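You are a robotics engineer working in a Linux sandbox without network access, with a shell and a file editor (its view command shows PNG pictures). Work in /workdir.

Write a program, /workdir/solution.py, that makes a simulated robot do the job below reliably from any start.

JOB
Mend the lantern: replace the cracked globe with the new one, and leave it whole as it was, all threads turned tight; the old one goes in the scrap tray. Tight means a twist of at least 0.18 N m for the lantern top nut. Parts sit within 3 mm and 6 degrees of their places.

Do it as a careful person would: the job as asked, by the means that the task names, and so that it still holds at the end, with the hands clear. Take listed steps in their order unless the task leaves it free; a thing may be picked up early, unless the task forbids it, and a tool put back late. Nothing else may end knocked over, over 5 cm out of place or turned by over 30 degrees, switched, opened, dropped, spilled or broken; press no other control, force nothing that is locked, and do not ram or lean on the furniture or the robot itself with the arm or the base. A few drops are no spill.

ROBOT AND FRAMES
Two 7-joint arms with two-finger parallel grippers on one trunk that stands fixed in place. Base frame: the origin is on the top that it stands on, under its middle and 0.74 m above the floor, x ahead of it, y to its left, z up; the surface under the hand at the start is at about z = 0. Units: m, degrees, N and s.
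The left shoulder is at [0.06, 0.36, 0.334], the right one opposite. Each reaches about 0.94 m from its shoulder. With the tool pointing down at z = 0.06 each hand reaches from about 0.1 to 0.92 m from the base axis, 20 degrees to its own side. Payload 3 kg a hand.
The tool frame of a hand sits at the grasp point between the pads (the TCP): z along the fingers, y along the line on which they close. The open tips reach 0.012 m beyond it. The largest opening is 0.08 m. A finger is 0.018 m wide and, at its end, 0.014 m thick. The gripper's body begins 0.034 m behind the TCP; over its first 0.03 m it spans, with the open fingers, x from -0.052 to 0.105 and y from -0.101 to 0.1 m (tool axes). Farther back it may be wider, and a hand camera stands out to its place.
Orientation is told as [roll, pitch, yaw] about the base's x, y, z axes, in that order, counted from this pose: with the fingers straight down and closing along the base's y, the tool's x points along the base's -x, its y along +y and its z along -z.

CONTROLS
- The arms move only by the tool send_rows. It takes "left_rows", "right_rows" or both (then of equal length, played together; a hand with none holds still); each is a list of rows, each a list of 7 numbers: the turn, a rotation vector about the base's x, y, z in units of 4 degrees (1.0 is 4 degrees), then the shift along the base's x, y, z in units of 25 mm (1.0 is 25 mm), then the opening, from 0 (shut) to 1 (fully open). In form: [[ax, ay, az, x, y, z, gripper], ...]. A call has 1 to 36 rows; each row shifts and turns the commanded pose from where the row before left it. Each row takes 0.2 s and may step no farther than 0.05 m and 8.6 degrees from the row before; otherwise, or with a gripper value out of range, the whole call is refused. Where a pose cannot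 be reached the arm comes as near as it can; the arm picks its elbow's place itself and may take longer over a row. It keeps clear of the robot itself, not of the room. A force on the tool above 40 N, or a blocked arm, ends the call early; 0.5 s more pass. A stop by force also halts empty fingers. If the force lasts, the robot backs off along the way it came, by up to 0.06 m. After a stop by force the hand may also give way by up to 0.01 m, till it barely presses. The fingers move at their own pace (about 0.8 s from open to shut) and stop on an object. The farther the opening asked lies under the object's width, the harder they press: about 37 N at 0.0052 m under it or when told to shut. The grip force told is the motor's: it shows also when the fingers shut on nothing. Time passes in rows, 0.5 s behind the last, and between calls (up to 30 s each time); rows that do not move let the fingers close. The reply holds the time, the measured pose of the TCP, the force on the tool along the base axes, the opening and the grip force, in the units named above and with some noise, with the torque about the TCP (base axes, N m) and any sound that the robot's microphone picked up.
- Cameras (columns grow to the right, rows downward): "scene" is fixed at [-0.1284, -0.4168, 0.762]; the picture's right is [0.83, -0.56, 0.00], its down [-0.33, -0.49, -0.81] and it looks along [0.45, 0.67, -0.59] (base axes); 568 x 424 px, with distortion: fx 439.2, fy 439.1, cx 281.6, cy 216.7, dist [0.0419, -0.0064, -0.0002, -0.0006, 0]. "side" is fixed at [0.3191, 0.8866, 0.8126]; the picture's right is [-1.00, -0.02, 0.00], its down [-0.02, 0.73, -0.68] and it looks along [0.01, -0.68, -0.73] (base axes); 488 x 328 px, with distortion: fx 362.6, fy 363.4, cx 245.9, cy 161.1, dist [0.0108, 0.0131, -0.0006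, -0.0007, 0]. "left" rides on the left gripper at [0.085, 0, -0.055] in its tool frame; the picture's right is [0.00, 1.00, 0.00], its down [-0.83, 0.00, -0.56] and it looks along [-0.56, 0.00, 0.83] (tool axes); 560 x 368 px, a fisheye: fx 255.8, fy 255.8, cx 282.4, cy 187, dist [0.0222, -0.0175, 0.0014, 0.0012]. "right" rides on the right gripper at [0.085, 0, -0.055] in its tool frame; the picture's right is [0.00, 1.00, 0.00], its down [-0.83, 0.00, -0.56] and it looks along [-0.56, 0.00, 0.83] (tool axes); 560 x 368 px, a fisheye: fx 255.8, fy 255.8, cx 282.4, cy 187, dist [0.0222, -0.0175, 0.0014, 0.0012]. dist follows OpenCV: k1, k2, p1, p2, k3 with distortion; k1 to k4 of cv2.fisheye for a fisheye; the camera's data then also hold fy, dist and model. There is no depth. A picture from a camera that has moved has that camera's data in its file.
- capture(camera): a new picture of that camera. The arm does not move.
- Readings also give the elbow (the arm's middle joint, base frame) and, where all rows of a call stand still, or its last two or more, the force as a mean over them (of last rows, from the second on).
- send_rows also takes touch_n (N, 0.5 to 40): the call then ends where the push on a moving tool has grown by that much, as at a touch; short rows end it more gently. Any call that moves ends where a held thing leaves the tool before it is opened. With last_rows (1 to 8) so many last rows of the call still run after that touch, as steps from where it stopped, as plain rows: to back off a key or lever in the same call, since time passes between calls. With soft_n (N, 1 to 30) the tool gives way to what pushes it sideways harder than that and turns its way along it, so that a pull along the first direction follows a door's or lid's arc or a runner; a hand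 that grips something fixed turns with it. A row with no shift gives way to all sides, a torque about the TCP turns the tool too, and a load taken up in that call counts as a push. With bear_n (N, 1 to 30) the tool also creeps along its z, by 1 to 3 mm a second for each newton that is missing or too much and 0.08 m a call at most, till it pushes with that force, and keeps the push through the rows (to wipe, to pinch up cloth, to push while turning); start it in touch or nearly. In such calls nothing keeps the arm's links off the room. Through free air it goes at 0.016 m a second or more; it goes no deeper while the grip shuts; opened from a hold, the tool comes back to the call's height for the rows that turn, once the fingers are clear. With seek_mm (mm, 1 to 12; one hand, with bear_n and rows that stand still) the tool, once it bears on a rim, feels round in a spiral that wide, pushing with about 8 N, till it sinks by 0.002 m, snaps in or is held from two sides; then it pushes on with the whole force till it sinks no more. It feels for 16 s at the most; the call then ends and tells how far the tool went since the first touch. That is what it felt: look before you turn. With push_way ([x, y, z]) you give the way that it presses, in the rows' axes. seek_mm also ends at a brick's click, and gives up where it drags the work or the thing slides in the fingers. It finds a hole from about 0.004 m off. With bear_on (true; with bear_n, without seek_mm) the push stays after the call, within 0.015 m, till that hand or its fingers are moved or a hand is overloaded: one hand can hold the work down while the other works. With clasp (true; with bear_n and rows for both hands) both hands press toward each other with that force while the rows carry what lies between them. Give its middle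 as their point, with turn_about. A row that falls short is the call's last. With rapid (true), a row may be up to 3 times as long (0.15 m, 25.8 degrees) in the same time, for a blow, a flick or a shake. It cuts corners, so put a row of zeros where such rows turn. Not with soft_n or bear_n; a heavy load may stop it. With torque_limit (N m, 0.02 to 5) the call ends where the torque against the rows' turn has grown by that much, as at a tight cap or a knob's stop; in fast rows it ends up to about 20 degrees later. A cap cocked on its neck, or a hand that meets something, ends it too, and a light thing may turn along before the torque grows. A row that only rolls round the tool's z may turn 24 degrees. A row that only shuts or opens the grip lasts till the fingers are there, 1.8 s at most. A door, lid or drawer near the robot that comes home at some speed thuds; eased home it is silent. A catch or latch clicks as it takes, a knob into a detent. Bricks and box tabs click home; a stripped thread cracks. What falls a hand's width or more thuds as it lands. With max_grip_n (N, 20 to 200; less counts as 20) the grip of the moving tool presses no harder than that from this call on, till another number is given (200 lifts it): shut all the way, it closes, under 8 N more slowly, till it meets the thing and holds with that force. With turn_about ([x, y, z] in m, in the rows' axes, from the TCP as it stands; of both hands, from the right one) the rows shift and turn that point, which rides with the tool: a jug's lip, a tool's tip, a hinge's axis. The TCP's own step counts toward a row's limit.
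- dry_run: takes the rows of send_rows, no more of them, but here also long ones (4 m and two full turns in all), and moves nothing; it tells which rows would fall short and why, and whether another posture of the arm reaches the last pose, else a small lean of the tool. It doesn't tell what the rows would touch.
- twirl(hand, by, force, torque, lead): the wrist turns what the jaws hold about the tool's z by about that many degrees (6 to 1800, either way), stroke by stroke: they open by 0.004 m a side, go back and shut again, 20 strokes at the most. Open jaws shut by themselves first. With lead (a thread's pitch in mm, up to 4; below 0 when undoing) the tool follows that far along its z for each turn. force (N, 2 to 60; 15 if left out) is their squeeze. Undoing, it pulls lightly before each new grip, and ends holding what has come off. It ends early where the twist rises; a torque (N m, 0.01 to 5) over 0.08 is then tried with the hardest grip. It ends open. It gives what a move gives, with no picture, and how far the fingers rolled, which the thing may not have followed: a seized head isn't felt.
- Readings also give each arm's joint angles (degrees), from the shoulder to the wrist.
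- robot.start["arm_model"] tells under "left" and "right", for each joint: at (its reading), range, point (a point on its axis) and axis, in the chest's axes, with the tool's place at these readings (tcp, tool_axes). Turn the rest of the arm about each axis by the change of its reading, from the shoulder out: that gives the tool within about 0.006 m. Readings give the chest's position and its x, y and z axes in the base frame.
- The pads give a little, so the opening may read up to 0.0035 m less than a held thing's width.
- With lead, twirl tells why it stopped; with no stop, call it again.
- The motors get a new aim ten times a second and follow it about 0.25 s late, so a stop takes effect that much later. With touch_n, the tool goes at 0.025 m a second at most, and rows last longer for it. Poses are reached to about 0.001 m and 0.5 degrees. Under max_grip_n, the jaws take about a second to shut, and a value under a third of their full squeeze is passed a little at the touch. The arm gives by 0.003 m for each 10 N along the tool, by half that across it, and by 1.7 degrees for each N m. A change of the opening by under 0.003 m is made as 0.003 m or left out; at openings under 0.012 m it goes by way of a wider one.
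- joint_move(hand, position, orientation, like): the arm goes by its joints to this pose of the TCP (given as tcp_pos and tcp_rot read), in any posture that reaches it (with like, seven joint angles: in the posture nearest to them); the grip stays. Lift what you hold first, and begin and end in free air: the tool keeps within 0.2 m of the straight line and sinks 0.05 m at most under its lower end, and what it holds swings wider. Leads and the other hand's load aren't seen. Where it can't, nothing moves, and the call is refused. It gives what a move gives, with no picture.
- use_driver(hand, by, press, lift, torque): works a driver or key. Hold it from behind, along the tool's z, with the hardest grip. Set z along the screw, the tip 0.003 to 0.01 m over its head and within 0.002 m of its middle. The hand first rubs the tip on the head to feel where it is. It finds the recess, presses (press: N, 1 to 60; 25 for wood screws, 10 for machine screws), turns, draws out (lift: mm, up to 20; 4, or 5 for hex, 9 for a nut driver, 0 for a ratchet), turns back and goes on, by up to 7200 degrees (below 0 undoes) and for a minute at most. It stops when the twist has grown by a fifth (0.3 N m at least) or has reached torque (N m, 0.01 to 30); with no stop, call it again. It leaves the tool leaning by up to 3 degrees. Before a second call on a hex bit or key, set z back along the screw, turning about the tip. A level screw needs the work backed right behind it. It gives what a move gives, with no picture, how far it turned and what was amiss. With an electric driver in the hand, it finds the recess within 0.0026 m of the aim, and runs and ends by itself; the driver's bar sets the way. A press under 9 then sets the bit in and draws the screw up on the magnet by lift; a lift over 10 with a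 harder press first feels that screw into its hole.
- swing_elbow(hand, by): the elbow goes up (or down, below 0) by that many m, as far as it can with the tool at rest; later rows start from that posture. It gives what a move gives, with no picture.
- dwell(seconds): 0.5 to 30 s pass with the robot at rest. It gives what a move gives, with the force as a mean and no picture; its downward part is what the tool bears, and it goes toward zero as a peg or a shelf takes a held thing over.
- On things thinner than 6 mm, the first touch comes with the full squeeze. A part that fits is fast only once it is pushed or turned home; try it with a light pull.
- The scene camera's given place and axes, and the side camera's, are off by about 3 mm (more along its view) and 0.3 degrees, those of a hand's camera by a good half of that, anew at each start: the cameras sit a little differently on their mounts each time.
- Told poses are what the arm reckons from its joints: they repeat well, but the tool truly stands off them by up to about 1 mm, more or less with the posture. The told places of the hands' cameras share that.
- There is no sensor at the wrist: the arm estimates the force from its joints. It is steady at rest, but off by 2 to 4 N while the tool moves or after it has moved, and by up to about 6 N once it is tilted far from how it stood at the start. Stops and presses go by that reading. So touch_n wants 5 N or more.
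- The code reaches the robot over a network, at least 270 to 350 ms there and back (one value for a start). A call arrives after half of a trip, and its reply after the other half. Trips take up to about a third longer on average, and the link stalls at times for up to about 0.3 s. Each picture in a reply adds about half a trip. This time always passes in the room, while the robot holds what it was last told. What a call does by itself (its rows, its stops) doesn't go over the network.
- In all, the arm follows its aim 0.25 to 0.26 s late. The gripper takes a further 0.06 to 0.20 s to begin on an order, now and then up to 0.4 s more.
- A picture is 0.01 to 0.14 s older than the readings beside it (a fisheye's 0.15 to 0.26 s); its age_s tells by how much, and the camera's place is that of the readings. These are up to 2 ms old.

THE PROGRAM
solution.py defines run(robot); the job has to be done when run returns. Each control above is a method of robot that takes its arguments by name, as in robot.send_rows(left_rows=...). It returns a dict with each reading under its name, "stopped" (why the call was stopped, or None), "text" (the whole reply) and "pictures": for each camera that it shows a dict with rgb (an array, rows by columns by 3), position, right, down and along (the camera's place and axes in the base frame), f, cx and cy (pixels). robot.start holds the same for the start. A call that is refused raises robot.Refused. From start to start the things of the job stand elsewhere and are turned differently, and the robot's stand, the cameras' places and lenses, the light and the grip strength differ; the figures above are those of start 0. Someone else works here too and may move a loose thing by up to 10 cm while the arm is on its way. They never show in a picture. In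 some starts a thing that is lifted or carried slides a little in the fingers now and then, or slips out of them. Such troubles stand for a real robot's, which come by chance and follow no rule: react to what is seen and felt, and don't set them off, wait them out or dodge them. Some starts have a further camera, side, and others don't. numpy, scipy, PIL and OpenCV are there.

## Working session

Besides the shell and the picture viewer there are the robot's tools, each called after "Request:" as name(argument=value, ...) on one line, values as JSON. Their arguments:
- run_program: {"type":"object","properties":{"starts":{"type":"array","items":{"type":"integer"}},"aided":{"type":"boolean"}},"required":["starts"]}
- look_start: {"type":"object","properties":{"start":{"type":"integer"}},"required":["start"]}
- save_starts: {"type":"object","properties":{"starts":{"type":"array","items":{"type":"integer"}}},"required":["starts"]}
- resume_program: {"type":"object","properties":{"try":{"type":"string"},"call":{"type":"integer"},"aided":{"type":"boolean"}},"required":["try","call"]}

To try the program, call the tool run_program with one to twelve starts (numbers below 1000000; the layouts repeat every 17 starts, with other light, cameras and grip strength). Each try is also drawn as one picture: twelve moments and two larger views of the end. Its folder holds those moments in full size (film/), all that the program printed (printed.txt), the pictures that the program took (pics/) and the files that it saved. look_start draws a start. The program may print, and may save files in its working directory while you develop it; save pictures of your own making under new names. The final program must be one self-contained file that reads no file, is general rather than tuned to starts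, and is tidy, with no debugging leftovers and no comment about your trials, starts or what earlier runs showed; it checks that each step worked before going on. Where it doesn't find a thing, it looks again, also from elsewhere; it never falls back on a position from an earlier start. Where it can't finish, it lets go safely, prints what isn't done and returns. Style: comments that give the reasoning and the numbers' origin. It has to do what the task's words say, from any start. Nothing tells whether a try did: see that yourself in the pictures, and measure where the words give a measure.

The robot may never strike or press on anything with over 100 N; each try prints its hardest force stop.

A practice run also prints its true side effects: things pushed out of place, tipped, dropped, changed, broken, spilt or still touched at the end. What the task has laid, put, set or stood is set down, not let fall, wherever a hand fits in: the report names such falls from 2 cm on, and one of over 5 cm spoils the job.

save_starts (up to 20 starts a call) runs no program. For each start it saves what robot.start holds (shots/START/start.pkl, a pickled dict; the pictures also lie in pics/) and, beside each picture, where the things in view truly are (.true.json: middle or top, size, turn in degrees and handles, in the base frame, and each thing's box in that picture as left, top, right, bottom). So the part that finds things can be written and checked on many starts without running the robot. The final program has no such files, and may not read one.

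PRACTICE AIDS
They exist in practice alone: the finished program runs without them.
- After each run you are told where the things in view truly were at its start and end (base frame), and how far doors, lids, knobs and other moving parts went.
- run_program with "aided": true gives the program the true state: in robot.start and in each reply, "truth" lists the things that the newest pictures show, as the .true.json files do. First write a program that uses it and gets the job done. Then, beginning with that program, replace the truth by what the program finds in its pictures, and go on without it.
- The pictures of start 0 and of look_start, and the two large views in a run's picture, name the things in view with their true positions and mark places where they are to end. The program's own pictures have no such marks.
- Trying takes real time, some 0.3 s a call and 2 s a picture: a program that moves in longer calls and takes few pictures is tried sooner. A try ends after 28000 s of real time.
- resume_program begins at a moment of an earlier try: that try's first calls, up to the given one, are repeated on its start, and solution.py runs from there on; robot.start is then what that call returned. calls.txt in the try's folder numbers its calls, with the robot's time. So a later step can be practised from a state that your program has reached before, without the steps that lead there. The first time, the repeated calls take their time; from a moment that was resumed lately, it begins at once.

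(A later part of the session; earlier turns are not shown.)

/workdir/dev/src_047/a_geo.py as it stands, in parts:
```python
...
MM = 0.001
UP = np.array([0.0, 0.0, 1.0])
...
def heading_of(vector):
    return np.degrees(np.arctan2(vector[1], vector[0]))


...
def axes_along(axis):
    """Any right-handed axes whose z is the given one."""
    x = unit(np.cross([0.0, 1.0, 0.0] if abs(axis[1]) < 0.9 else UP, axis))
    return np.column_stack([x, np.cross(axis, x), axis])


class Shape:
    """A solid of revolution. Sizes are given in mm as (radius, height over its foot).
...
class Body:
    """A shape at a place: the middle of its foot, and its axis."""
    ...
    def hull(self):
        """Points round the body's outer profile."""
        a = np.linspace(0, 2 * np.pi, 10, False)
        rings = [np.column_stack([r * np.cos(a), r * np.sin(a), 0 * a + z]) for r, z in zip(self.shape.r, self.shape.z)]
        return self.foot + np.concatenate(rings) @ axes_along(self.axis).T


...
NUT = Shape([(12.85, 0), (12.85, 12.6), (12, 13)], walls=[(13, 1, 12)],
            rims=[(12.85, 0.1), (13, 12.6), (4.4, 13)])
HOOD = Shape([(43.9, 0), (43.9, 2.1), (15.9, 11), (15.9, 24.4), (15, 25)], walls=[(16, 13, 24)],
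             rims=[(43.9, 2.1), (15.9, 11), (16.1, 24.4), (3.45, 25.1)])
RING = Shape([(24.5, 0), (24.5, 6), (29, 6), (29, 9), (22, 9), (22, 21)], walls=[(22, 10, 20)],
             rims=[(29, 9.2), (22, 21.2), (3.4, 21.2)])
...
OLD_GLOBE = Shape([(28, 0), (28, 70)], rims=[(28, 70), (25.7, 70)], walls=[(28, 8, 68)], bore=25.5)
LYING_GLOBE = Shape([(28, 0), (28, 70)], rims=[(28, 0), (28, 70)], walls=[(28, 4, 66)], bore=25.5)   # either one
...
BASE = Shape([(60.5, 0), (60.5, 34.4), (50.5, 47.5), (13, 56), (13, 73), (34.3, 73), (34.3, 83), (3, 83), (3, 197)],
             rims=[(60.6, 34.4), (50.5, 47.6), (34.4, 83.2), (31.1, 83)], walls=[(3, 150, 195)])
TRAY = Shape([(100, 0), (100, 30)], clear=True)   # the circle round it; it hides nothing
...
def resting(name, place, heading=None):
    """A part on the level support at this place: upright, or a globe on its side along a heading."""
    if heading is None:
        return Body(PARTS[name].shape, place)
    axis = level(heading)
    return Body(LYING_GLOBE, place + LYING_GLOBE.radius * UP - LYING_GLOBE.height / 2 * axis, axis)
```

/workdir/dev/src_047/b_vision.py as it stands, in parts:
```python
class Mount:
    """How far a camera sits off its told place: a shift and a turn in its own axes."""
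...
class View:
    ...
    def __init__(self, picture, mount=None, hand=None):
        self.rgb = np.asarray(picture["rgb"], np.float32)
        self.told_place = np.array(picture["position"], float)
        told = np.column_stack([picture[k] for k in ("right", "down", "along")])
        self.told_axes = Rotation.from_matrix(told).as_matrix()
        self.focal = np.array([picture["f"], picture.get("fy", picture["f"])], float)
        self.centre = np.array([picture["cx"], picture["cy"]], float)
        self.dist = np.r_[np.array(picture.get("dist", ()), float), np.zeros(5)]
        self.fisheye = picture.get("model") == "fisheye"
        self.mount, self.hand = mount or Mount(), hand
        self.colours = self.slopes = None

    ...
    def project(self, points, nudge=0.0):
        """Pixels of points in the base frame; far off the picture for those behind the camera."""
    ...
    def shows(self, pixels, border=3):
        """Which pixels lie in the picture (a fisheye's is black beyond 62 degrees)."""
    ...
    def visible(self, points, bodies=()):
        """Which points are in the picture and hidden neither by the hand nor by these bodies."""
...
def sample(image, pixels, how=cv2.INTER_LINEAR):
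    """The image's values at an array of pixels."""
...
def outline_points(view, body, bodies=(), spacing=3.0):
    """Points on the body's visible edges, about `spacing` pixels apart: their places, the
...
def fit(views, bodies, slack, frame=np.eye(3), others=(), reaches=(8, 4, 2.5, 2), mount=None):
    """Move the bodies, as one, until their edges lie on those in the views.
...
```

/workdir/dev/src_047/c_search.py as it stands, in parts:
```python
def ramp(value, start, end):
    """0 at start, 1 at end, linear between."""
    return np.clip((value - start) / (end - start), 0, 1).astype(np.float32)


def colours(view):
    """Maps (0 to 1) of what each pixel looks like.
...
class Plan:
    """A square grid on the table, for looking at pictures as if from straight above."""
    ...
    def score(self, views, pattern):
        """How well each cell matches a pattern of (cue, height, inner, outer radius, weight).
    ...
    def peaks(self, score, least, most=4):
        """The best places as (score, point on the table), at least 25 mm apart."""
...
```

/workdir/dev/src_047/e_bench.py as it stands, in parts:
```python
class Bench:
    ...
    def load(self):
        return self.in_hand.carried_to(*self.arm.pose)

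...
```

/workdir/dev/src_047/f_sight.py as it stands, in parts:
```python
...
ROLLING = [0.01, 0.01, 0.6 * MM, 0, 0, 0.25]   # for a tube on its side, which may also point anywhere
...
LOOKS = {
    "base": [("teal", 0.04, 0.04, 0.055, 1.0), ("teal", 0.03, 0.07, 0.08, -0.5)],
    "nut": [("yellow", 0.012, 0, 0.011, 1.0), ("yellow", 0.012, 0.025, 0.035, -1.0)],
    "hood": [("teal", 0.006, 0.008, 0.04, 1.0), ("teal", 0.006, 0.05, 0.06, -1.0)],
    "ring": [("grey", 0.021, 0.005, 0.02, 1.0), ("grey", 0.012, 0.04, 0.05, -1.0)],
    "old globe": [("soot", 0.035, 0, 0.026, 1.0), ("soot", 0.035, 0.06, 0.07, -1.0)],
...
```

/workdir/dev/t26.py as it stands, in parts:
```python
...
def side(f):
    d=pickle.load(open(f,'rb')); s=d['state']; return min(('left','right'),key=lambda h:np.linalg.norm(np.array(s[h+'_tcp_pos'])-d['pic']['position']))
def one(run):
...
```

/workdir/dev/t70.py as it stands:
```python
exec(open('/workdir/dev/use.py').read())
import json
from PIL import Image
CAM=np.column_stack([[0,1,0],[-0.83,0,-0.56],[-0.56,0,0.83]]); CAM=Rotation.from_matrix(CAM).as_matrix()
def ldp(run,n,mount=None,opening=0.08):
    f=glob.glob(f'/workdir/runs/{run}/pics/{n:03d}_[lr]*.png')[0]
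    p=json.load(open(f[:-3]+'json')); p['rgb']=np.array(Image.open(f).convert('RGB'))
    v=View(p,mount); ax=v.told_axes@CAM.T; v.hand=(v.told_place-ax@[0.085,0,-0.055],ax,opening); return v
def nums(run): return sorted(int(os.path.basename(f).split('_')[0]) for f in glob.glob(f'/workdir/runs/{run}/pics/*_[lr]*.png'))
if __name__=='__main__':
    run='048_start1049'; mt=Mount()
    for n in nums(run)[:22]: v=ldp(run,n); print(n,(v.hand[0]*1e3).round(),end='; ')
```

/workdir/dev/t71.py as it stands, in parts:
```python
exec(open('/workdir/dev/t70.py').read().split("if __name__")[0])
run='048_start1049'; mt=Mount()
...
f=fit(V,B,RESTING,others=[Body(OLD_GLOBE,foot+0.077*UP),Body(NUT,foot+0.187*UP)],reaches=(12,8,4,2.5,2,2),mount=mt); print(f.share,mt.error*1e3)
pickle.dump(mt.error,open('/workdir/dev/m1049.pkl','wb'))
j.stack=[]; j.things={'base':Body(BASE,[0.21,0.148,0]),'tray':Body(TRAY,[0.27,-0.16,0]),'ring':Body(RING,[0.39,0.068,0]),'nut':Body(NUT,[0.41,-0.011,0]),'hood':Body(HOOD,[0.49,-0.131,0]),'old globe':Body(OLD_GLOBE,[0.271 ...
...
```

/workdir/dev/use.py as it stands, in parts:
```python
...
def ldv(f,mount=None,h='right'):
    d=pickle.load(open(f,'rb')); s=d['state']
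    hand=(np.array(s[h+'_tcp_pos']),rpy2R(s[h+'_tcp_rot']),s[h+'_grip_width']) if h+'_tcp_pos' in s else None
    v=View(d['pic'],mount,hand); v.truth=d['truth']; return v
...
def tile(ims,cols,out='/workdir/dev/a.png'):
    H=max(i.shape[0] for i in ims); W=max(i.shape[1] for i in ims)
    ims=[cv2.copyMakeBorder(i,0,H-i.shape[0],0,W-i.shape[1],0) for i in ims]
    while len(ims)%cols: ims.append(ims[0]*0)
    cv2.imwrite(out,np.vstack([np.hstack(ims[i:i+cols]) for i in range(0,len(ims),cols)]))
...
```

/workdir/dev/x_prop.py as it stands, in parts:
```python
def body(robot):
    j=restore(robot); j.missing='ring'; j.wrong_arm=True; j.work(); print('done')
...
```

```bash
cd /workdir; cat > dev/t72.py <<'E'
exec(open('/workdir/dev/use.py').read())
out=[]
for fp in sorted(glob.glob('/workdir/runs/*/fits.pkl')):
    run=fp.split('/')[-2]
    if int(run[:3])<26: continue
    try: F=pickle.load(open(fp,'rb'))
    except Exception: continue
    seen=set()
    for f in F:
        if f['shapes']==['LYING_GLOBE'] and f['slack'][5]>0 and None not in f['views']:
            k=tuple(f['views'])
            if k in seen: continue
            seen.add(k); d=pickle.load(open(f'/workdir/runs/{run}/v{k[-1]:04d}.pkl','rb')); T=d['truth']
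            if 'new globe' not in T: continue
            same=[g for g in F if tuple(g['views'])==k and g['shapes']==['LYING_GLOBE']]
            b=max(same,key=lambda g:g['share']); mid=Body(LYING_GLOBE,*b['poses'][0]).middle
            out.append(dict(run=run,views=k,mount=f['mount'],others=f['others'],truth=T['new globe'],old=T.get('cracked globe'),best=b,first=same[0]))
pickle.dump(out,open('/workdir/dev/lying2.pkl','wb'))
for c in out:
    if c['truth']['tilt']>60:
        b=Body(LYING_GLOBE,*c['best']['poses'][0]); print(c['run'],c['views'],c['truth']['centre'],c['truth']['yaw'],'fit',(b.middle*1e3).round(),round(heading_of(b.axis)),'%.2f'%c['best']['share'])
print(len(out))
E
python3 dev/t72.py
```

```text
027_start29 (5, 12, 16, 20, 24) [0.486, 0.175, 0.028] -11.0 fit [490. 172.  28.] 80 0.59
027_start29 (5, 12, 16, 20, 24, 72, 79, 85) [0.486, 0.175, 0.028] -11.0 fit [488. 174.  27.] 82 0.55
027_start29 (107,) [0.486, 0.175, 0.028] -11.0 fit [487. 173.  28.] 79 0.97
027_start29 (125,) [0.368, 0.056, 0.028] -7.0 fit [369.  55.  28.] -97 0.91
027_start29 (132,) [0.368, 0.056, 0.028] -7.0 fit [369.  56.  28.] -97 0.89
028_start46 (6, 13, 17, 21, 25) [0.486, 0.175, 0.028] -11.0 fit [490. 173.  28.] 79 0.56
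028_start46 (6, 13, 17, 21, 25, 73, 78, 85) [0.486, 0.175, 0.028] -11.0 fit [491. 173.  27.] 80 0.56
028_start46 (390,) [0.486, 0.175, 0.028] -11.0 fit [486. 174.  29.] 80 0.99
028_start46 (409,) [0.448, -0.041, 0.028] -22.0 fit [452. -43.  27.] -112 0.39
028_start46 (417, 424, 430) [0.448, -0.041, 0.028] -22.0 fit [449. -42.  27.] 69 0.72
028_start46 (451,) [0.448, -0.041, 0.028] -22.0 fit [447. -42.  27.] 65 0.40
028_start46 (462, 470, 476) [0.448, -0.041, 0.028] -22.0 fit [449. -42.  27.] 69 0.71
028_start46 (501,) [0.448, -0.041, 0.028] -22.0 fit [448. -42.  28.] 68 0.83
028_start46 (516, 523, 530) [0.435, -0.039, 0.028] -18.0 fit [439. -41.  27.] 73 0.44
028_start46 (535, 539, 546, 553, 558) [0.435, -0.039, 0.028] -18.0 fit [430. -39.  28.] 72 0.52
028_start46 (535, 539, 546, 553, 558, 565, 569, 575) [0.435, -0.039, 0.028] -18.0 fit [435. -40.  27.] 72 0.59
028_start46 (595,) [0.435, -0.039, 0.028] -18.0 fit [434. -40.  28.] 68 0.54
028_start46 (603, 607, 613) [0.435, -0.039, 0.028] -18.0 fit [435. -40.  27.] 72 0.68
028_start46 (636,) [0.435, -0.039, 0.028] -18.0 fit [434. -40.  29.] 72 0.83
028_start46 (655,) [0.449, -0.046, 0.028] 9.0 fit [448. -47.  28.] -81 0.69
028_start46 (665,) [0.449, -0.046, 0.028] 9.0 fit [448. -47.  29.] -82 0.64
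029_start63 (6, 14, 18, 22, 26) [0.486, 0.175, 0.028] -11.0 fit [491. 171.  28.] 79 0.62
029_start63 (365,) [0.486, 0.175, 0.028] -11.0 fit [487. 173.  28.] 79 0.99
029_start63 (383,) [0.456, -0.045, 0.028] -21.0 fit [456. -46.  28.] -111 0.59
029_start63 (411,) [0.456, -0.045, 0.028] -21.0 fit [456. -46.  27.] -111 0.67
029_start63 (427,) [0.515, -0.124, 0.028] -32.0 fit [ 516. -126.   27.] -122 0.59
029_start63 (452,) [0.515, -0.124, 0.028] -32.0 fit [ 516. -125.   27.] -123 0.56
029_start63 (468,) [0.494, -0.224, 0.028] -42.0 fit [ 494. -225.   28.] -132 0.64
029_start63 (475,) [0.494, -0.224, 0.028] -42.0 fit [ 495. -225.   28.] -132 0.78
030_start97 (6, 14, 18, 22, 26) [0.486, 0.175, 0.028] -11.0 fit [488. 174.  28.] 82 0.49
030_start97 (6, 14, 18, 22, 26, 75, 79, 86, 90) [0.486, 0.175, 0.028] -11.0 fit [488. 175.  26.] 79 0.59
030_start97 (464,) [0.486, 0.175, 0.028] -11.0 fit [488. 175.  28.] 79 0.89
030_start97 (483,) [0.377, 0.164, 0.028] -2.0 fit [379. 164.  28.] -92 0.92
030_start97 (489,) [0.377, 0.164, 0.028] -2.0 fit [379. 165.  28.] -92 0.78
031_start96 (421, 425, 429, 433, 437) [-3.284, -15.279, -60.745] -126.0 fit [ 864. -580.   28.] 59 0.50
031_start96 (425, 429, 433, 437, 448) [-3.284, -15.279, -60.745] -126.0 fit [549. 406.  28.] 17 0.53
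031_start96 (429, 433, 437, 448, 481) [-3.284, -15.279, -60.745] -126.0 fit [961.  60.  28.] 97 0.37
034_start216 (5, 13, 17, 21, 25) [0.486, 0.175, 0.028] -11.0 fit [488. 174.  28.] 80 0.58
034_start216 (5, 13, 17, 21, 25, 74, 78, 85, 89) [0.486, 0.175, 0.028] -11.0 fit [487. 175.  26.] 81 0.63
034_start216 (406,) [0.486, 0.175, 0.028] -11.0 fit [487. 175.  28.] 80 0.93
034_start216 (425,) [0.357, 0.157, 0.028] -2.0 fit [359. 157.  28.] -91 0.87
034_start216 (431,) [0.357, 0.157, 0.028] -2.0 fit [358. 158.  28.] -92 0.79
036_start223 (453, 457, 461, 465) [0.329, 0.163, 0.028] -169.0 fit [329. 161.  26.] 101 0.61
036_start233 (5, 12, 16, 20, 24) [0.486, 0.175, 0.028] -11.0 fit [489. 173.  28.] 80 0.56
036_start233 (5, 12, 16, 20, 24, 73, 77, 81, 85) [0.486, 0.175, 0.028] -11.0 fit [489. 174.  28.] 79 0.55
036_start233 (446,) [0.486, 0.175, 0.028] -11.0 fit [484. 176.  28.] 80 0.99
036_start233 (462, 466, 470, 474) [0.487, 0.175, 0.028] -10.0 fit [490. 174.  27.] 80 0.56
036_start233 (498,) [0.487, 0.175, 0.028] -10.0 fit [486. 175.  28.] 80 0.99
036_start233 (516,) [0.356, 0.159, 0.028] -1.0 fit [355. 160.  28.] -92 0.84
036_start233 (523,) [0.356, 0.159, 0.028] -1.0 fit [354. 160.  28.] -92 0.79
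044_start1032 (6, 14, 18, 22, 26) [0.486, 0.175, 0.028] -11.0 fit [491. 174.  28.] 80 0.58
044_start1032 (6, 14, 18, 22, 26, 74, 78, 82, 86) [0.486, 0.175, 0.028] -11.0 fit [493. 176.  26.] 79 0.41
044_start1032 (14, 18, 22, 26, 93) [0.486, 0.175, 0.028] -11.0 fit [491. 174.  28.] 80 0.60
044_start1032 (458,) [0.486, 0.175, 0.028] -11.0 fit [487. 175.  27.] 80 0.96
044_start1032 (476,) [0.439, -0.056, 0.028] -52.0 fit [440. -56.  26.] -142 0.69
044_start1032 (502,) [0.439, -0.056, 0.028] -52.0 fit [440. -56.  26.] -142 0.63
044_start1032 (520,) [0.387, 0.176, 0.028] -32.0 fit [388. 176.  26.] -122 0.80
044_start1032 (545,) [0.387, 0.176, 0.028] -32.0 fit [388. 176.  26.] -121 0.69
044_start1032 (563,) [0.321, -0.017, 0.028] -97.0 fit [321. -14.  28.] 179 0.39
044_start1032 (572, 579, 587, 592) [0.321, -0.017, 0.028] -97.0 fit [323. -15.  26.] 171 0.36
044_start1032 (599, 603, 607, 614, 618) [0.321, -0.017, 0.028] -97.0 fit [321. -16.  28.] 172 0.48
044_start1032 (599, 603, 607, 614, 618, 624, 631, 636, 640) [0.321, -0.017, 0.028] -97.0 fit [322. -14.  27.] 171 0.39
044_start1032 (603, 607, 614, 618, 649) [0.321, -0.017, 0.028] -97.0 fit [320. -15.  28.] -6 0.47
044_start1032 (603, 607, 614, 618, 649, 659, 664, 668, 672) [0.321, -0.017, 0.028] -97.0 fit [323. -15.  26.] 171 0.42
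044_start1032 (607, 614, 618, 649, 679) [0.321, -0.017, 0.028] -97.0 fit [321. -16.  28.] 173 0.56
044_start1032 (607, 614, 618, 649, 679, 687, 691, 698, 703) [0.321, -0.017, 0.028] -97.0 fit [323. -15.  25.] 171 0.45
044_start1032 (741, 745, 749, 753) [0.321, -0.017, 0.028] -97.0 fit [320. -18.  26.] 172 0.63
044_start1032 (780,) [0.321, -0.017, 0.028] -97.0 fit [320. -18.  28.] 173 0.78
044_start1032 (798,) [0.365, 0.256, 0.028] -64.0 fit [365. 256.  28.] 26 0.77
044_start1032 (830,) [0.365, 0.256, 0.028] -64.0 fit [365. 256.  28.] 26 0.99
044_start1032 (847,) [0.343, 0.437, 0.027] -75.0 fit [344. 437.  27.] 15 0.95
044_start1032 (881,) [0.343, 0.437, 0.027] -75.0 fit [343. 437.  27.] 15 0.97
044_start1032 (899,) [0.424, -0.083, 0.027] -50.0 fit [423. -84.  27.] 40 0.60
044_start1032 (927,) [0.424, -0.083, 0.027] -50.0 fit [423. -83.  27.] 39 0.73
044_start1032 (946,) [0.325, -0.002, 0.027] -129.0 fit [324.  -3.  27.] -39 0.80
044_start1032 (979,) [0.325, -0.002, 0.027] -129.0 fit [325.  -3.  27.] -39 0.76
044_start1032 (997,) [0.418, -0.265, 0.028] 30.0 fit [ 416. -266.   27.] 120 0.65
044_start1032 (1021,) [0.418, -0.265, 0.028] 30.0 fit [ 416. -266.   28.] 120 0.78
044_start1032 (1039,) [0.463, 0.036, 0.028] 52.0 fit [462.  35.  28.] 142 0.86
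044_start1032 (1064,) [0.463, 0.036, 0.028] 52.0 fit [462.  35.  28.] 142 0.85
044_start1032 (1082,) [0.383, 0.197, 0.028] 63.0 fit [383. 196.  28.] 152 0.79
044_start1032 (1119,) [0.383, 0.197, 0.028] 63.0 fit [383. 196.  28.] 153 0.94
044_start1032 (1135,) [0.345, 0.35, 0.028] 85.0 fit [345. 350.  27.] -5 0.94
044_start1032 (1168,) [0.345, 0.35, 0.028] 85.0 fit [345. 350.  27.] -5 0.99
044_start1032 (1186,) [0.225, -0.003, 0.028] 99.0 fit [224.  -3.  27.] 9 0.93
044_start1032 (1218,) [0.225, -0.003, 0.028] 99.0 fit [224.  -3.  27.] 9 0.84
044_start1032 (1237,) [0.418, 0.501, 0.028] 141.0 fit [419. 501.  28.] 51 0.70
044_start1032 (1243,) [0.418, 0.501, 0.028] 141.0 fit [418. 500.  27.] 51 0.68
045_start1015 (6, 14, 18, 22, 26) [0.486, 0.175, 0.028] -11.0 fit [490. 172.  28.] 79 0.57
045_start1015 (6, 14, 18, 22, 26, 71, 75, 79, 83) [0.486, 0.175, 0.028] -11.0 fit [490. 172.  28.] 80 0.56
045_start1015 (452,) [0.486, 0.175, 0.028] -11.0 fit [486. 173.  28.] 79 0.94
045_start1015 (470,) [0.367, 0.137, 0.028] -2.0 fit [367. 136.  29.] -93 0.85
045_start1015 (477,) [0.367, 0.137, 0.028] -2.0 fit [367. 137.  29.] -93 0.74
045_start1032 (6, 14, 18, 22, 26) [0.486, 0.175, 0.028] -11.0 fit [489. 174.  28.] 79 0.61
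045_start1032 (420,) [0.486, 0.175, 0.028] -11.0 fit [488. 174.  26.] 80 0.96
045_start1032 (438,) [0.415, -0.078, 0.028] -22.0 fit [416. -78.  25.] -112 0.79
045_start1032 (444,) [0.415, -0.078, 0.028] -22.0 fit [415. -80.  25.] -112 0.69
187
```

```bash
cd /workdir; cat > dev/t73.py <<'E'
exec(open('/workdir/dev/t70.py').read().split("if __name__")[0])
def side_of(f):
    d=pickle.load(open(f,'rb')); s=d['state']; return min(('left','right'),key=lambda h:np.linalg.norm(np.array(s[h+'_tcp_pos'])-d['pic']['position']))
def cases():
    out=[]
    for c in pickle.load(open('/workdir/dev/lying2.pkl','rb')):
        t=c['truth']
        if t['tilt']>60 and 0<t['centre'][2]<0.035:
            c['true']=resting('new globe',np.array(t['centre'])*[1,1,0],t['yaw']+90); c['others']=[Body(globals()[s],a,b) for s,a,b in c['others'] if s]; out.append(c)
    oth=[Body(BASE,[0.21,0.148,0]),Body(TRAY,[0.27,-0.16,0]),Body(RING,[0.39,0.068,0]),Body(NUT,[0.41,-0.011,0]),Body(HOOD,[0.49,-0.131,0]),Body(OLD_GLOBE,[0.271,-0.163,0.004])]
    for vs in [(532,),(538,),(548,552,557,561),(568,572,576,580,584),(634,638,643,647),(654,658,662,666,670)]:
        out.append(dict(run='048_start1049',views=vs,mount=pickle.load(open('/workdir/dev/m1049.pkl','rb')),others=oth,true=resting('new globe',np.array([0.334,-0.001,0]),-23.5)))
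    return out
def views_of(c):
    m=Mount(); m.error=c['mount'].copy()
    if c['run'].startswith('048'): return [ldp(c['run'],n,m) for n in c['views']]
    return [ldv(f,m,side_of(f)) for f in (f"/workdir/runs/{c['run']}/v{n:04d}.pkl" for n in c['views'])]
def chans(v):
    logs=np.log(cv2.GaussianBlur(v.rgb,(0,0),1.0)+4); return logs[...,0]-logs[...,1],logs[...,2]-logs[...,1],logs[...,1]
if __name__=='__main__':
    C=[c for c in cases() if len(c['views'])==1]; ims=[]
    pick=[c for i,c in enumerate(C) if i%4==0]+C[-2:]
    for c in pick:
        v=views_of(c)[0]; b=c['true']; px=v.project(b.hull()); ce=px.mean(0); h=int(np.ptp(px,axis=0).max()/2+25)
        M=np.float32([[130/h,0,130-ce[0]*130/h],[0,130/h,130-ce[1]*130/h]]); W=lambda im:cv2.warpAffine(im,M,(260,260))
        r,bl,g=chans(v); p,w,k=outline_points(v,b); q=v.project(p)@M[:,:2].T+M[:,2]
        a=W(v.rgb[...,::-1]).astype(np.uint8); s=W(bl); s=np.clip((np.median(s[::259])-s)*1400+60,0,255).astype(np.uint8); s=np.dstack([s]*3)
        for x in q[::2]: cv2.circle(s,tuple(x.round().astype(int)),1,(0,0,255),-1)
        cv2.putText(a,c['run'][9:]+' %d'%c['views'][0],(2,14),0,0.5,(0,255,255),1)
        ims+= [a,s]
    tile(ims,6)
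E
python3 dev/t73.py
```

```text
(no output)
```

View /workdir/dev/a.png

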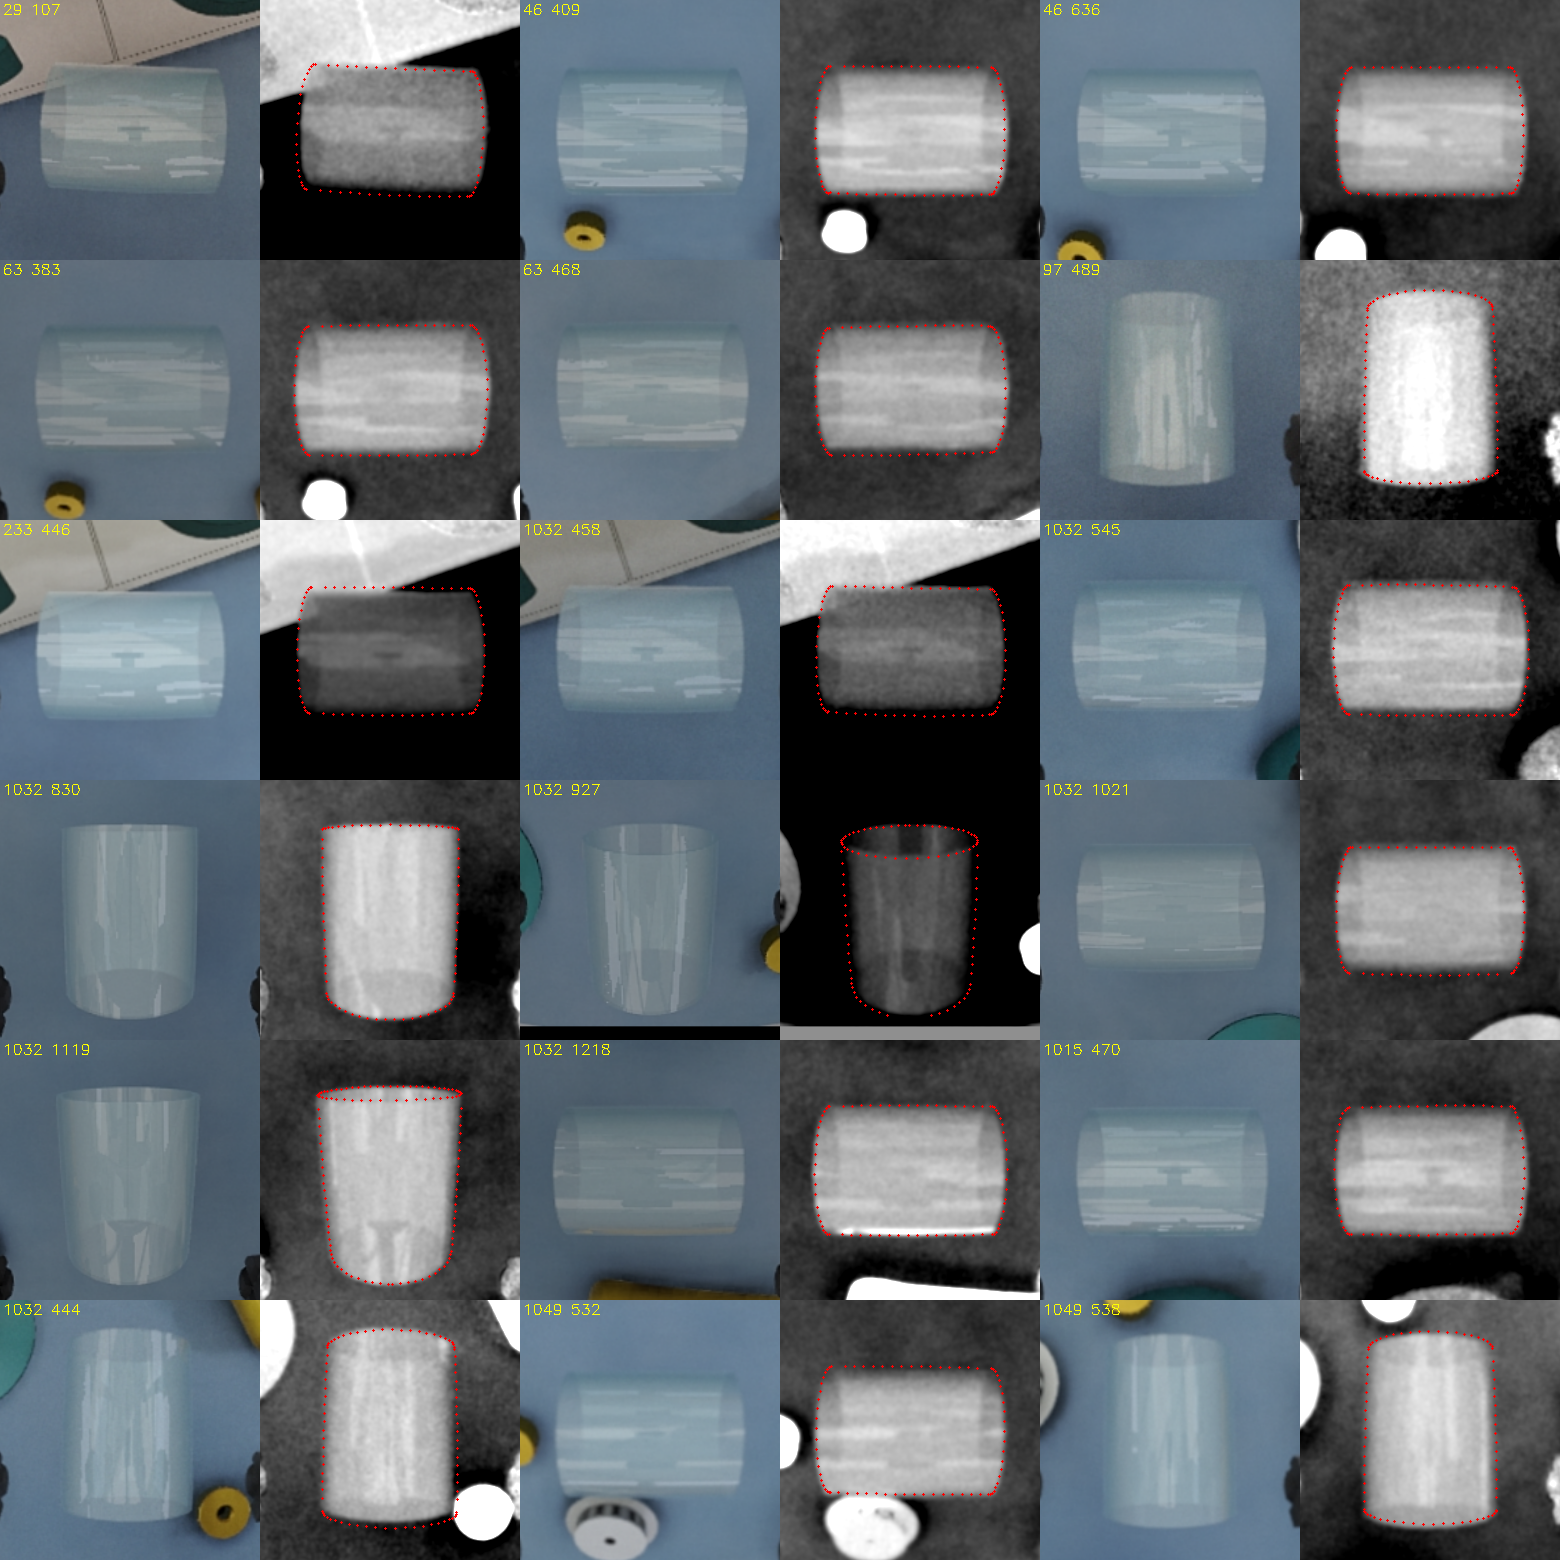

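```bash
cd /workdir; cat > dev/t74.py <<'E'
exec(open('/workdir/dev/t73.py').read().split("if __name__")[0])
import copy
def tinted(v,sig,lo,hi,gain):
    logs=np.log(cv2.GaussianBlur(v.rgb,(0,0),sig)+4); blue=logs[...,2]-logs[...,1]; red=logs[...,0]-logs[...,1]
    top = np.stack(np.meshgrid(np.arange(0.1, 0.8, 0.01), np.arange(-0.5, 0.5, 0.01), [0.0]), -1)
    px=v.project(top.reshape(-1,3)); u,w=px[v.shows(px)].astype(int).T; r,b=red[w,u],blue[w,u]; t=np.median(b[(b-r>0.15)&(r>-0.45)&(b>0.02)])
    o=copy.copy(v); o.rgb=np.dstack([gain*ramp(blue-t,lo,hi)]*3); o.slopes=None; return o
C=cases(); V=[views_of(c) for c in C]
def shape(r,e): return Shape([(28,0),(28,70)],rims=[(r,e),(r,70-e)],walls=[(r,4,66)],bore=25.5)
def go(name,f,sh=LYING_GLOBE):
    S=[[],[]];E=[[],[]]
    for c,vs in zip(C,V):
        b=c['true']; x=fit([f(v) for v in vs],[Body(sh,b.foot,b.axis)],ROLLING,others=c['others'],reaches=(4,2.5,2)); k=len(vs)>1
        S[k].append(x.share); E[k].append(np.linalg.norm(x.body.middle-b.middle)*1e3)
    print(name,'single',np.percentile(S[0],[0,10,50]),np.percentile(E[0],[50,100]),'multi',np.percentile(S[1],[0,10,50]),np.percentile(E[1],[50,100]),flush=True)
if __name__=='__main__':
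    go('rgb',lambda v:v)
    for sig,lo,hi in [(1,0.05,-0.12),(1,0.0,-0.08),(1,0,-0.05),(1.5,0.05,-0.12),(1.5,0,-0.08),(1.5,0.0,-0.05)]:
        for r,e in ((28,0),(27,0.3)):
            go(f'{sig} {lo} {hi} r{r}',lambda v:tinted(v,sig,lo,hi,300*(lo-hi)),shape(r,e))
E
time python3 dev/t74.py
```

```text
Traceback (most recent call last):
  File "/workdir/dev/t74.py", line 1, in <module>
    exec(open('/workdir/dev/t73.py').read().split("if __name__")[0])
    ~~~~^^^^^^^^^^^^^^^^^^^^^^^^^^^^^^^^^^^^^^^^^^^^^^^^^^^^^^^^^^^^
  File "<string>", line 1
    exec(open('/workdir/dev/t70.py').read().split("
                                                  ^
SyntaxError: unterminated string literal (detected at line 1)

real	0m0.038s
user	0m0.033s
sys	0m0.004s
```

```bash
cd /workdir; python3 - <<'E'
a=open('dev/t70.py').read().split("if __name__")[0]
b=open('dev/t73.py').read().split('\n',1)[1].split("if __name__")[0]
open('dev/ly.py','w').write(a+b)
s=open('dev/t74.py').read().split('\n',1)[1]
open('dev/t74.py','w').write("exec(open('/workdir/dev/ly.py').read())\n"+s)
E
time python3 dev/t74.py
```

```text
rgb single [0.39 0.57 0.8 ] [1.38 2.82] multi [0.33 0.36 0.53] [1.88 4.99]
1 0.05 -0.12 r28 single [0.41 0.52 0.72] [1.53 3.21] multi [0.25 0.31 0.42] [2.58 6.38]
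1 0.05 -0.12 r27 single [0. 0. 0.] [0. 0.] multi [0.   0.   0.54] [2.14 8.63]
1 0.0 -0.08 r28 single [0.34 0.4  0.52] [1.44 3.57] multi [0.23 0.27 0.4 ] [2.5  6.74]
1 0.0 -0.08 r27 single [0. 0. 0.] [0. 0.] multi [0.   0.   0.48] [1.61 8.98]
1 0 -0.05 r28 single [0.31 0.39 0.5 ] [1.45 3.55] multi [0.23 0.28 0.37] [2.29 6.32]
1 0 -0.05 r27 single [0. 0. 0.] [0. 0.] multi [0.   0.   0.38] [2.58 9.43]
1.5 0.05 -0.12 r28 single [0.39 0.44 0.64] [1.59 3.3 ] multi [0.25 0.31 0.41] [2.69 6.47]
1.5 0.05 -0.12 r27 single [0. 0. 0.] [0. 0.] multi [0.   0.   0.48] [2.03 8.66]
1.5 0 -0.08 r28 single [0.33 0.37 0.52] [1.46 3.6 ] multi [0.21 0.28 0.4 ] [2.67 6.76]
1.5 0 -0.08 r27 single [0. 0. 0.] [0. 0.] multi [0.   0.   0.44] [1.88 8.97]
1.5 0.0 -0.05 r28 single [0.29 0.37 0.51] [1.54 3.67] multi [0.22 0.27 0.35] [2.34 6.35]
1.5 0.0 -0.05 r27 single [0. 0. 0.] [0. 0.] multi [0.   0.   0.39] [2.69 9.38]
real	0m45.661s
user	0m42.843s
sys	0m2.299s
```

```bash
cd /workdir; cat > dev/t75.py <<'E'
exec(open('/workdir/dev/ly.py').read())
from scipy import optimize
import time
def skin(body):
    a,z=np.meshgrid(np.linspace(0,2*np.pi,24,False),np.linspace(1*MM,69*MM,6))
    return body.foot+np.column_stack([0.027*np.cos(a.ravel()),0.027*np.sin(a.ravel()),z.ravel()])@axes_along(body.axis).T
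def tint_fit(views,place,headings,others):
    def lying(p): return resting('new globe',place+np.r_[p[:2],0]*MM,p[2])
    def lack(p):
        pts=skin(lying(p)); return -np.mean([sample(colours(v)['glass'],v.project(pts)) for v in views])
    start=min(([0,0,h] for h in headings),key=lack)
    r=optimize.minimize(lack,start,method='Nelder-Mead',options=dict(initial_simplex=start+np.vstack([np.zeros(3),np.eye(3)*6]),xatol=0.3,fatol=1e-3))
    b=lying(r.x); pts=skin(b)
    per=[sample(colours(v)['glass'],v.project(pts))[v.visible(pts,others)] for v in views]
    return b,-r.fun,np.concatenate(per).mean(),[round(float(p.mean()),2) if len(p) else None for p in per]
if __name__=='__main__':
    rng=np.random.default_rng(0)
    for c in cases():
        V=views_of(c); b=c['true']; t=time.time()
        if len(V)==1: f=tint_fit(V,b.sole+np.r_[rng.normal(0,5*MM,2),0],[heading_of(b.axis)+rng.normal(0,4)],c['others'])
        else:
            pl=Plan(b.sole+[0.02,0.01,0],0.2); pk=pl.peaks(pl.score(V,LOOKS['lying globe']),0.3)
            if not pk: print(c['run'],c['views'],'no peak'); continue
            f=tint_fit(V,pk[0][1],range(0,180,15),c['others'])
        d=(f[0].middle-b.middle)*1e3
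        print(c['run'][4:],c['views'][0],len(V),'along %.1f across %.1f head %.1f'%(d@b.axis,d@np.cross(UP,b.axis),(heading_of(f[0].axis)-heading_of(b.axis)+90)%180-90),'%.2f %.2f'%f[1:3],f[3] if len(V)>1 else '','%.1fs'%(time.time()-t))
E
time python3 dev/t75.py
```

```text
start29 5 5 along -0.0 across -2.4 head -20.6 0.65 0.66 [0.72, 0.59, 0.66, 0.64, 0.65] 0.1s
start29 5 8 along 1.6 across -2.7 head -13.6 0.66 0.67 [0.72, 0.6, 0.64, 0.65, 0.66, 0.71, 0.7, 0.66] 0.2s
start29 107 1 along -1.5 across -0.8 head 3.6 0.79 0.79  0.0s
start29 125 1 along -0.7 across 4.4 head 6.0 0.75 0.75  0.0s
start29 132 1 along -0.6 across -5.6 head 3.5 0.73 0.73  0.0s
start46 6 5 along -1.4 across -3.5 head -24.0 0.64 0.64 [0.7, 0.52, 0.64, 0.63, 0.61] 0.1s
start46 6 8 along -0.2 across -1.9 head -18.7 0.65 0.65 [0.71, 0.52, 0.62, 0.62, 0.61, 0.69, 0.69, 0.64] 0.2s
start46 390 1 along -1.1 across 0.6 head 2.0 0.80 0.80  0.0s
start46 409 1 along -0.8 across 7.4 head 3.0 0.74 0.74  0.0s
start46 417 3 along -0.8 across 3.5 head 0.6 0.69 0.69 [0.68, 0.71, 0.69] 0.1s
start46 451 1 along -0.8 across 1.5 head 0.7 0.70 0.70  0.0s
start46 462 3 along -0.7 across 3.7 head 0.1 0.69 0.69 [0.68, 0.72, 0.68] 0.1s
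start46 501 1 along 5.5 across -3.9 head 0.7 0.68 0.68  0.0s
start46 516 3 along -0.9 across 4.6 head 0.5 0.69 0.69 [0.67, 0.71, 0.68] 0.1s
start46 535 5 along -3.1 across 0.8 head 29.7 0.64 0.64 [0.63, 0.64, 0.65, 0.65, 0.65] 0.1s
start46 535 8 along -0.5 across 4.5 head -2.0 0.66 0.66 [0.67, 0.65, 0.66, 0.58, 0.61, 0.67, 0.71, 0.69] 0.2s
start46 595 1 along -1.3 across -8.4 head 0.3 0.71 0.71  0.0s
start46 603 3 along -0.5 across 4.3 head -0.8 0.69 0.69 [0.67, 0.71, 0.68] 0.1s
start46 636 1 along -0.5 across -2.3 head 0.6 0.74 0.74  0.0s
start46 655 1 along -0.6 across 6.8 head 7.3 0.75 0.75  0.0s
start46 665 1 along -0.8 across 0.5 head 4.4 0.75 0.75  0.0s
start63 6 5 along 0.9 across -4.0 head -24.9 0.65 0.65 [0.69, 0.49, 0.67, 0.65, 0.64] 0.1s
start63 365 1 along -2.5 across -6.2 head 1.4 0.78 0.78  0.0s
start63 383 1 along -1.3 across 8.4 head 8.2 0.69 0.69  0.0s
start63 411 1 along -1.6 across 10.3 head 13.5 0.68 0.68  0.0s
start63 427 1 along 6.6 across -3.8 head 1.9 0.66 0.66  0.0s
start63 452 1 along 1.9 across 2.9 head 15.0 0.69 0.69  0.0s
start63 468 1 along 1.9 across 2.6 head 13.0 0.72 0.72  0.0s
start63 475 1 along 0.3 across 1.1 head 1.5 0.76 0.76  0.0s
start97 6 5 along -6.2 across 1.2 head -28.8 0.64 0.64 [0.73, 0.45, 0.68, 0.65, 0.57] 0.1s
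start97 6 9 along 1.1 across -2.1 head -18.9 0.66 0.68 [0.71, 0.57, 0.71, 0.65, 0.55, 0.69, 0.7, 0.73, 0.72] 0.2s
start97 464 1 along 0.7 across -0.7 head 1.9 0.80 0.80  0.0s
start97 483 1 along 0.2 across 2.7 head -1.4 0.75 0.75  0.0s
start97 489 1 along 0.2 across -2.6 head 6.1 0.79 0.79  0.0s
start216 5 5 along -2.3 across -2.7 head -28.5 0.64 0.64 [0.71, 0.52, 0.65, 0.64, 0.61] 0.1s
start216 5 9 along -1.4 across -2.4 head 15.8 0.67 0.68 [0.73, 0.55, 0.67, 0.66, 0.61, 0.66, 0.7, 0.73, 0.74] 0.2s
start216 406 1 along 0.3 across -0.7 head 2.8 0.81 0.81  0.0s
start216 425 1 along 1.0 across 6.2 head 8.1 0.76 0.76  0.0s
start216 431 1 along 0.3 across 0.7 head 0.4 0.75 0.75  0.0s
start223 453 4 along -1.2 across -0.9 head 24.1 0.65 0.65 [0.62, 0.67, 0.67, 0.64] 0.1s
start233 5 5 along -6.5 across 2.2 head -33.9 0.61 0.65 [0.68, 0.7, 0.65, 0.63, 0.61] 0.1s
start233 5 9 along -2.4 across 1.0 head -21.8 0.64 0.67 [0.71, 0.71, 0.63, 0.64, 0.6, 0.66, 0.68, 0.69, 0.72] 0.2s
start233 446 1 along -0.9 across -0.5 head 8.8 0.69 0.69  0.0s
start233 462 4 along 0.3 across 4.3 head -2.0 0.71 0.71 [0.68, 0.66, 0.76, 0.74] 0.1s
start233 498 1 along 0.0 across 1.7 head 1.1 0.72 0.72  0.0s
start233 516 1 along -0.1 across 4.6 head 9.6 0.76 0.76  0.0s
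start233 523 1 along 0.5 across -1.6 head -0.1 0.75 0.75  0.0s
start1032 6 5 along 2.3 across -4.4 head -26.0 0.65 0.65 [0.7, 0.39, 0.68, 0.65, 0.62] 0.1s
start1032 6 9 along 2.1 across -4.9 head 9.5 0.68 0.70 [0.7, 0.51, 0.67, 0.71, 0.59, 0.7, 0.72, 0.75, 0.77] 0.2s
start1032 14 5 along 0.3 across -3.3 head -30.9 0.63 0.66 [0.71, 0.66, 0.64, 0.62, 0.76] 0.1s
start1032 458 1 along 0.2 across -5.7 head 1.4 0.77 0.77  0.0s
start1032 476 1 along 8.7 across -5.1 head 3.0 0.66 0.66  0.0s
start1032 502 1 along 7.8 across 5.3 head 2.4 0.68 0.68  0.0s
start1032 520 1 along 0.4 across 3.1 head 7.6 0.76 0.76  0.0s
start1032 545 1 along 0.7 across 5.7 head -6.0 0.76 0.76  0.0s
start1032 563 1 along 0.9 across 6.9 head 0.8 0.71 0.71  0.0s
start1032 572 4 along -0.9 across -1.4 head -15.1 0.66 0.66 [0.63, 0.65, 0.68, 0.69] 0.1s
start1032 599 5 along -3.9 across -0.0 head 16.6 0.65 0.65 [0.66, 0.61, 0.68, 0.62, 0.67] 0.1s
start1032 599 9 along -3.4 across -0.0 head 22.0 0.65 0.65 [0.66, 0.61, 0.66, 0.62, 0.67, 0.64, 0.64, 0.67, 0.65] 0.2s
start1032 603 5 along -2.7 across 4.2 head -68.3 0.64 0.65 [0.62, 0.64, 0.67, 0.58, 0.69] 0.1s
start1032 603 9 along -3.8 across -0.6 head 17.8 0.64 0.64 [0.61, 0.68, 0.62, 0.67, 0.6, 0.63, 0.62, 0.66, 0.68] 0.2s
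start1032 607 5 along -4.5 across 0.7 head 19.2 0.65 0.64 [0.67, 0.63, 0.68, 0.61, 0.65] 0.1s
start1032 607 9 along -4.1 across 0.3 head 19.4 0.65 0.64 [0.67, 0.62, 0.67, 0.6, 0.65, 0.63, 0.62, 0.67, 0.66] 0.2s
start1032 741 4 along -0.7 across -6.4 head 0.1 0.68 0.68 [0.68, 0.72, 0.66, 0.66] 0.1s
start1032 780 1 along -1.0 across 0.7 head -0.2 0.69 0.69  0.0s
start1032 798 1 along 0.0 across 2.0 head -0.8 0.70 0.70  0.0s
start1032 830 1 along 0.1 across 0.4 head -0.3 0.83 0.83  0.0s
start1032 847 1 along 0.8 across 2.3 head 0.1 0.76 0.76  0.0s
start1032 881 1 along 0.3 across 2.3 head 0.4 0.75 0.75  0.0s
start1032 899 1 along 3.4 across 0.4 head 11.2 0.69 0.69  0.0s
start1032 927 1 along 8.9 across 4.9 head 1.7 0.65 0.67  0.0s
start1032 946 1 along 1.0 across -4.9 head -0.5 0.75 0.75  0.0s
start1032 979 1 along 0.1 across -4.5 head -0.4 0.73 0.73  0.0s
start1032 997 1 along -0.0 across 3.8 head 0.1 0.72 0.72  0.0s
start1032 1021 1 along 0.4 across 5.0 head -0.1 0.76 0.76  0.0s
start1032 1039 1 along -0.2 across -4.5 head 3.9 0.79 0.79  0.0s
start1032 1064 1 along 0.2 across 0.5 head 2.8 0.83 0.83  0.0s
start1032 1082 1 along -1.3 across -2.3 head 2.0 0.83 0.83  0.0s
start1032 1119 1 along -1.1 across 2.9 head -0.3 0.79 0.79  0.0s
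start1032 1135 1 along -1.1 across -3.0 head 2.1 0.76 0.76  0.0s
start1032 1168 1 along 0.2 across -1.5 head 0.7 0.82 0.82  0.0s
start1032 1186 1 along 0.5 across 3.4 head -0.4 0.79 0.79  0.0s
start1032 1218 1 along 0.9 across 5.1 head 4.5 0.74 0.74  0.0s
start1032 1237 1 along -1.5 across 18.0 head 19.1 0.63 0.63  0.0s
start1032 1243 1 along 1.0 across 0.1 head 9.9 0.72 0.72  0.0s
start1015 6 5 along -1.2 across -4.2 head -33.8 0.62 0.64 [0.68, 0.65, 0.66, 0.63, 0.58] 0.1s
start1015 6 9 along -0.9 across -1.2 head 21.4 0.65 0.67 [0.69, 0.59, 0.66, 0.66, 0.6, 0.66, 0.69, 0.71, 0.72] 0.2s
start1015 452 1 along -2.0 across 0.1 head 2.8 0.77 0.77  0.0s
start1015 470 1 along -0.3 across 2.7 head 14.4 0.73 0.73  0.0s
start1015 477 1 along -0.2 across -3.7 head 0.0 0.74 0.74  0.0s
start1032 6 5 along 2.5 across -5.0 head -25.1 0.64 0.65 [0.7, 0.36, 0.69, 0.65, 0.61] 0.1s
start1032 420 1 along -0.6 across -1.2 head 3.3 0.75 0.75  0.0s
start1032 438 1 along -3.4 across -6.7 head 0.5 0.62 0.62  0.0s
start1032 444 1 along -1.5 across -6.6 head -0.1 0.70 0.70  0.0s
start1049 532 1 along 0.2 across 0.3 head 1.0 0.73 0.73  0.0s
start1049 538 1 along -1.1 across 3.2 head 0.9 0.70 0.70  0.0s
start1049 548 4 along -0.7 across 0.9 head -20.1 0.64 0.64 [0.61, 0.64, 0.68, 0.63] 0.1s
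start1049 568 5 along -2.0 across 0.3 head -51.6 0.62 0.62 [0.64, 0.6, 0.64, 0.65, 0.58] 0.1s
start1049 634 4 along 2.5 across 1.3 head -20.8 0.64 0.64 [0.63, 0.63, 0.66, 0.65] 0.1s
start1049 654 5 along -5.6 across 1.6 head 26.8 0.62 0.62 [0.65, 0.6, 0.63, 0.61, 0.62] 0.1s
real	0m8.375s
user	0m8.074s
sys	0m0.338s
```

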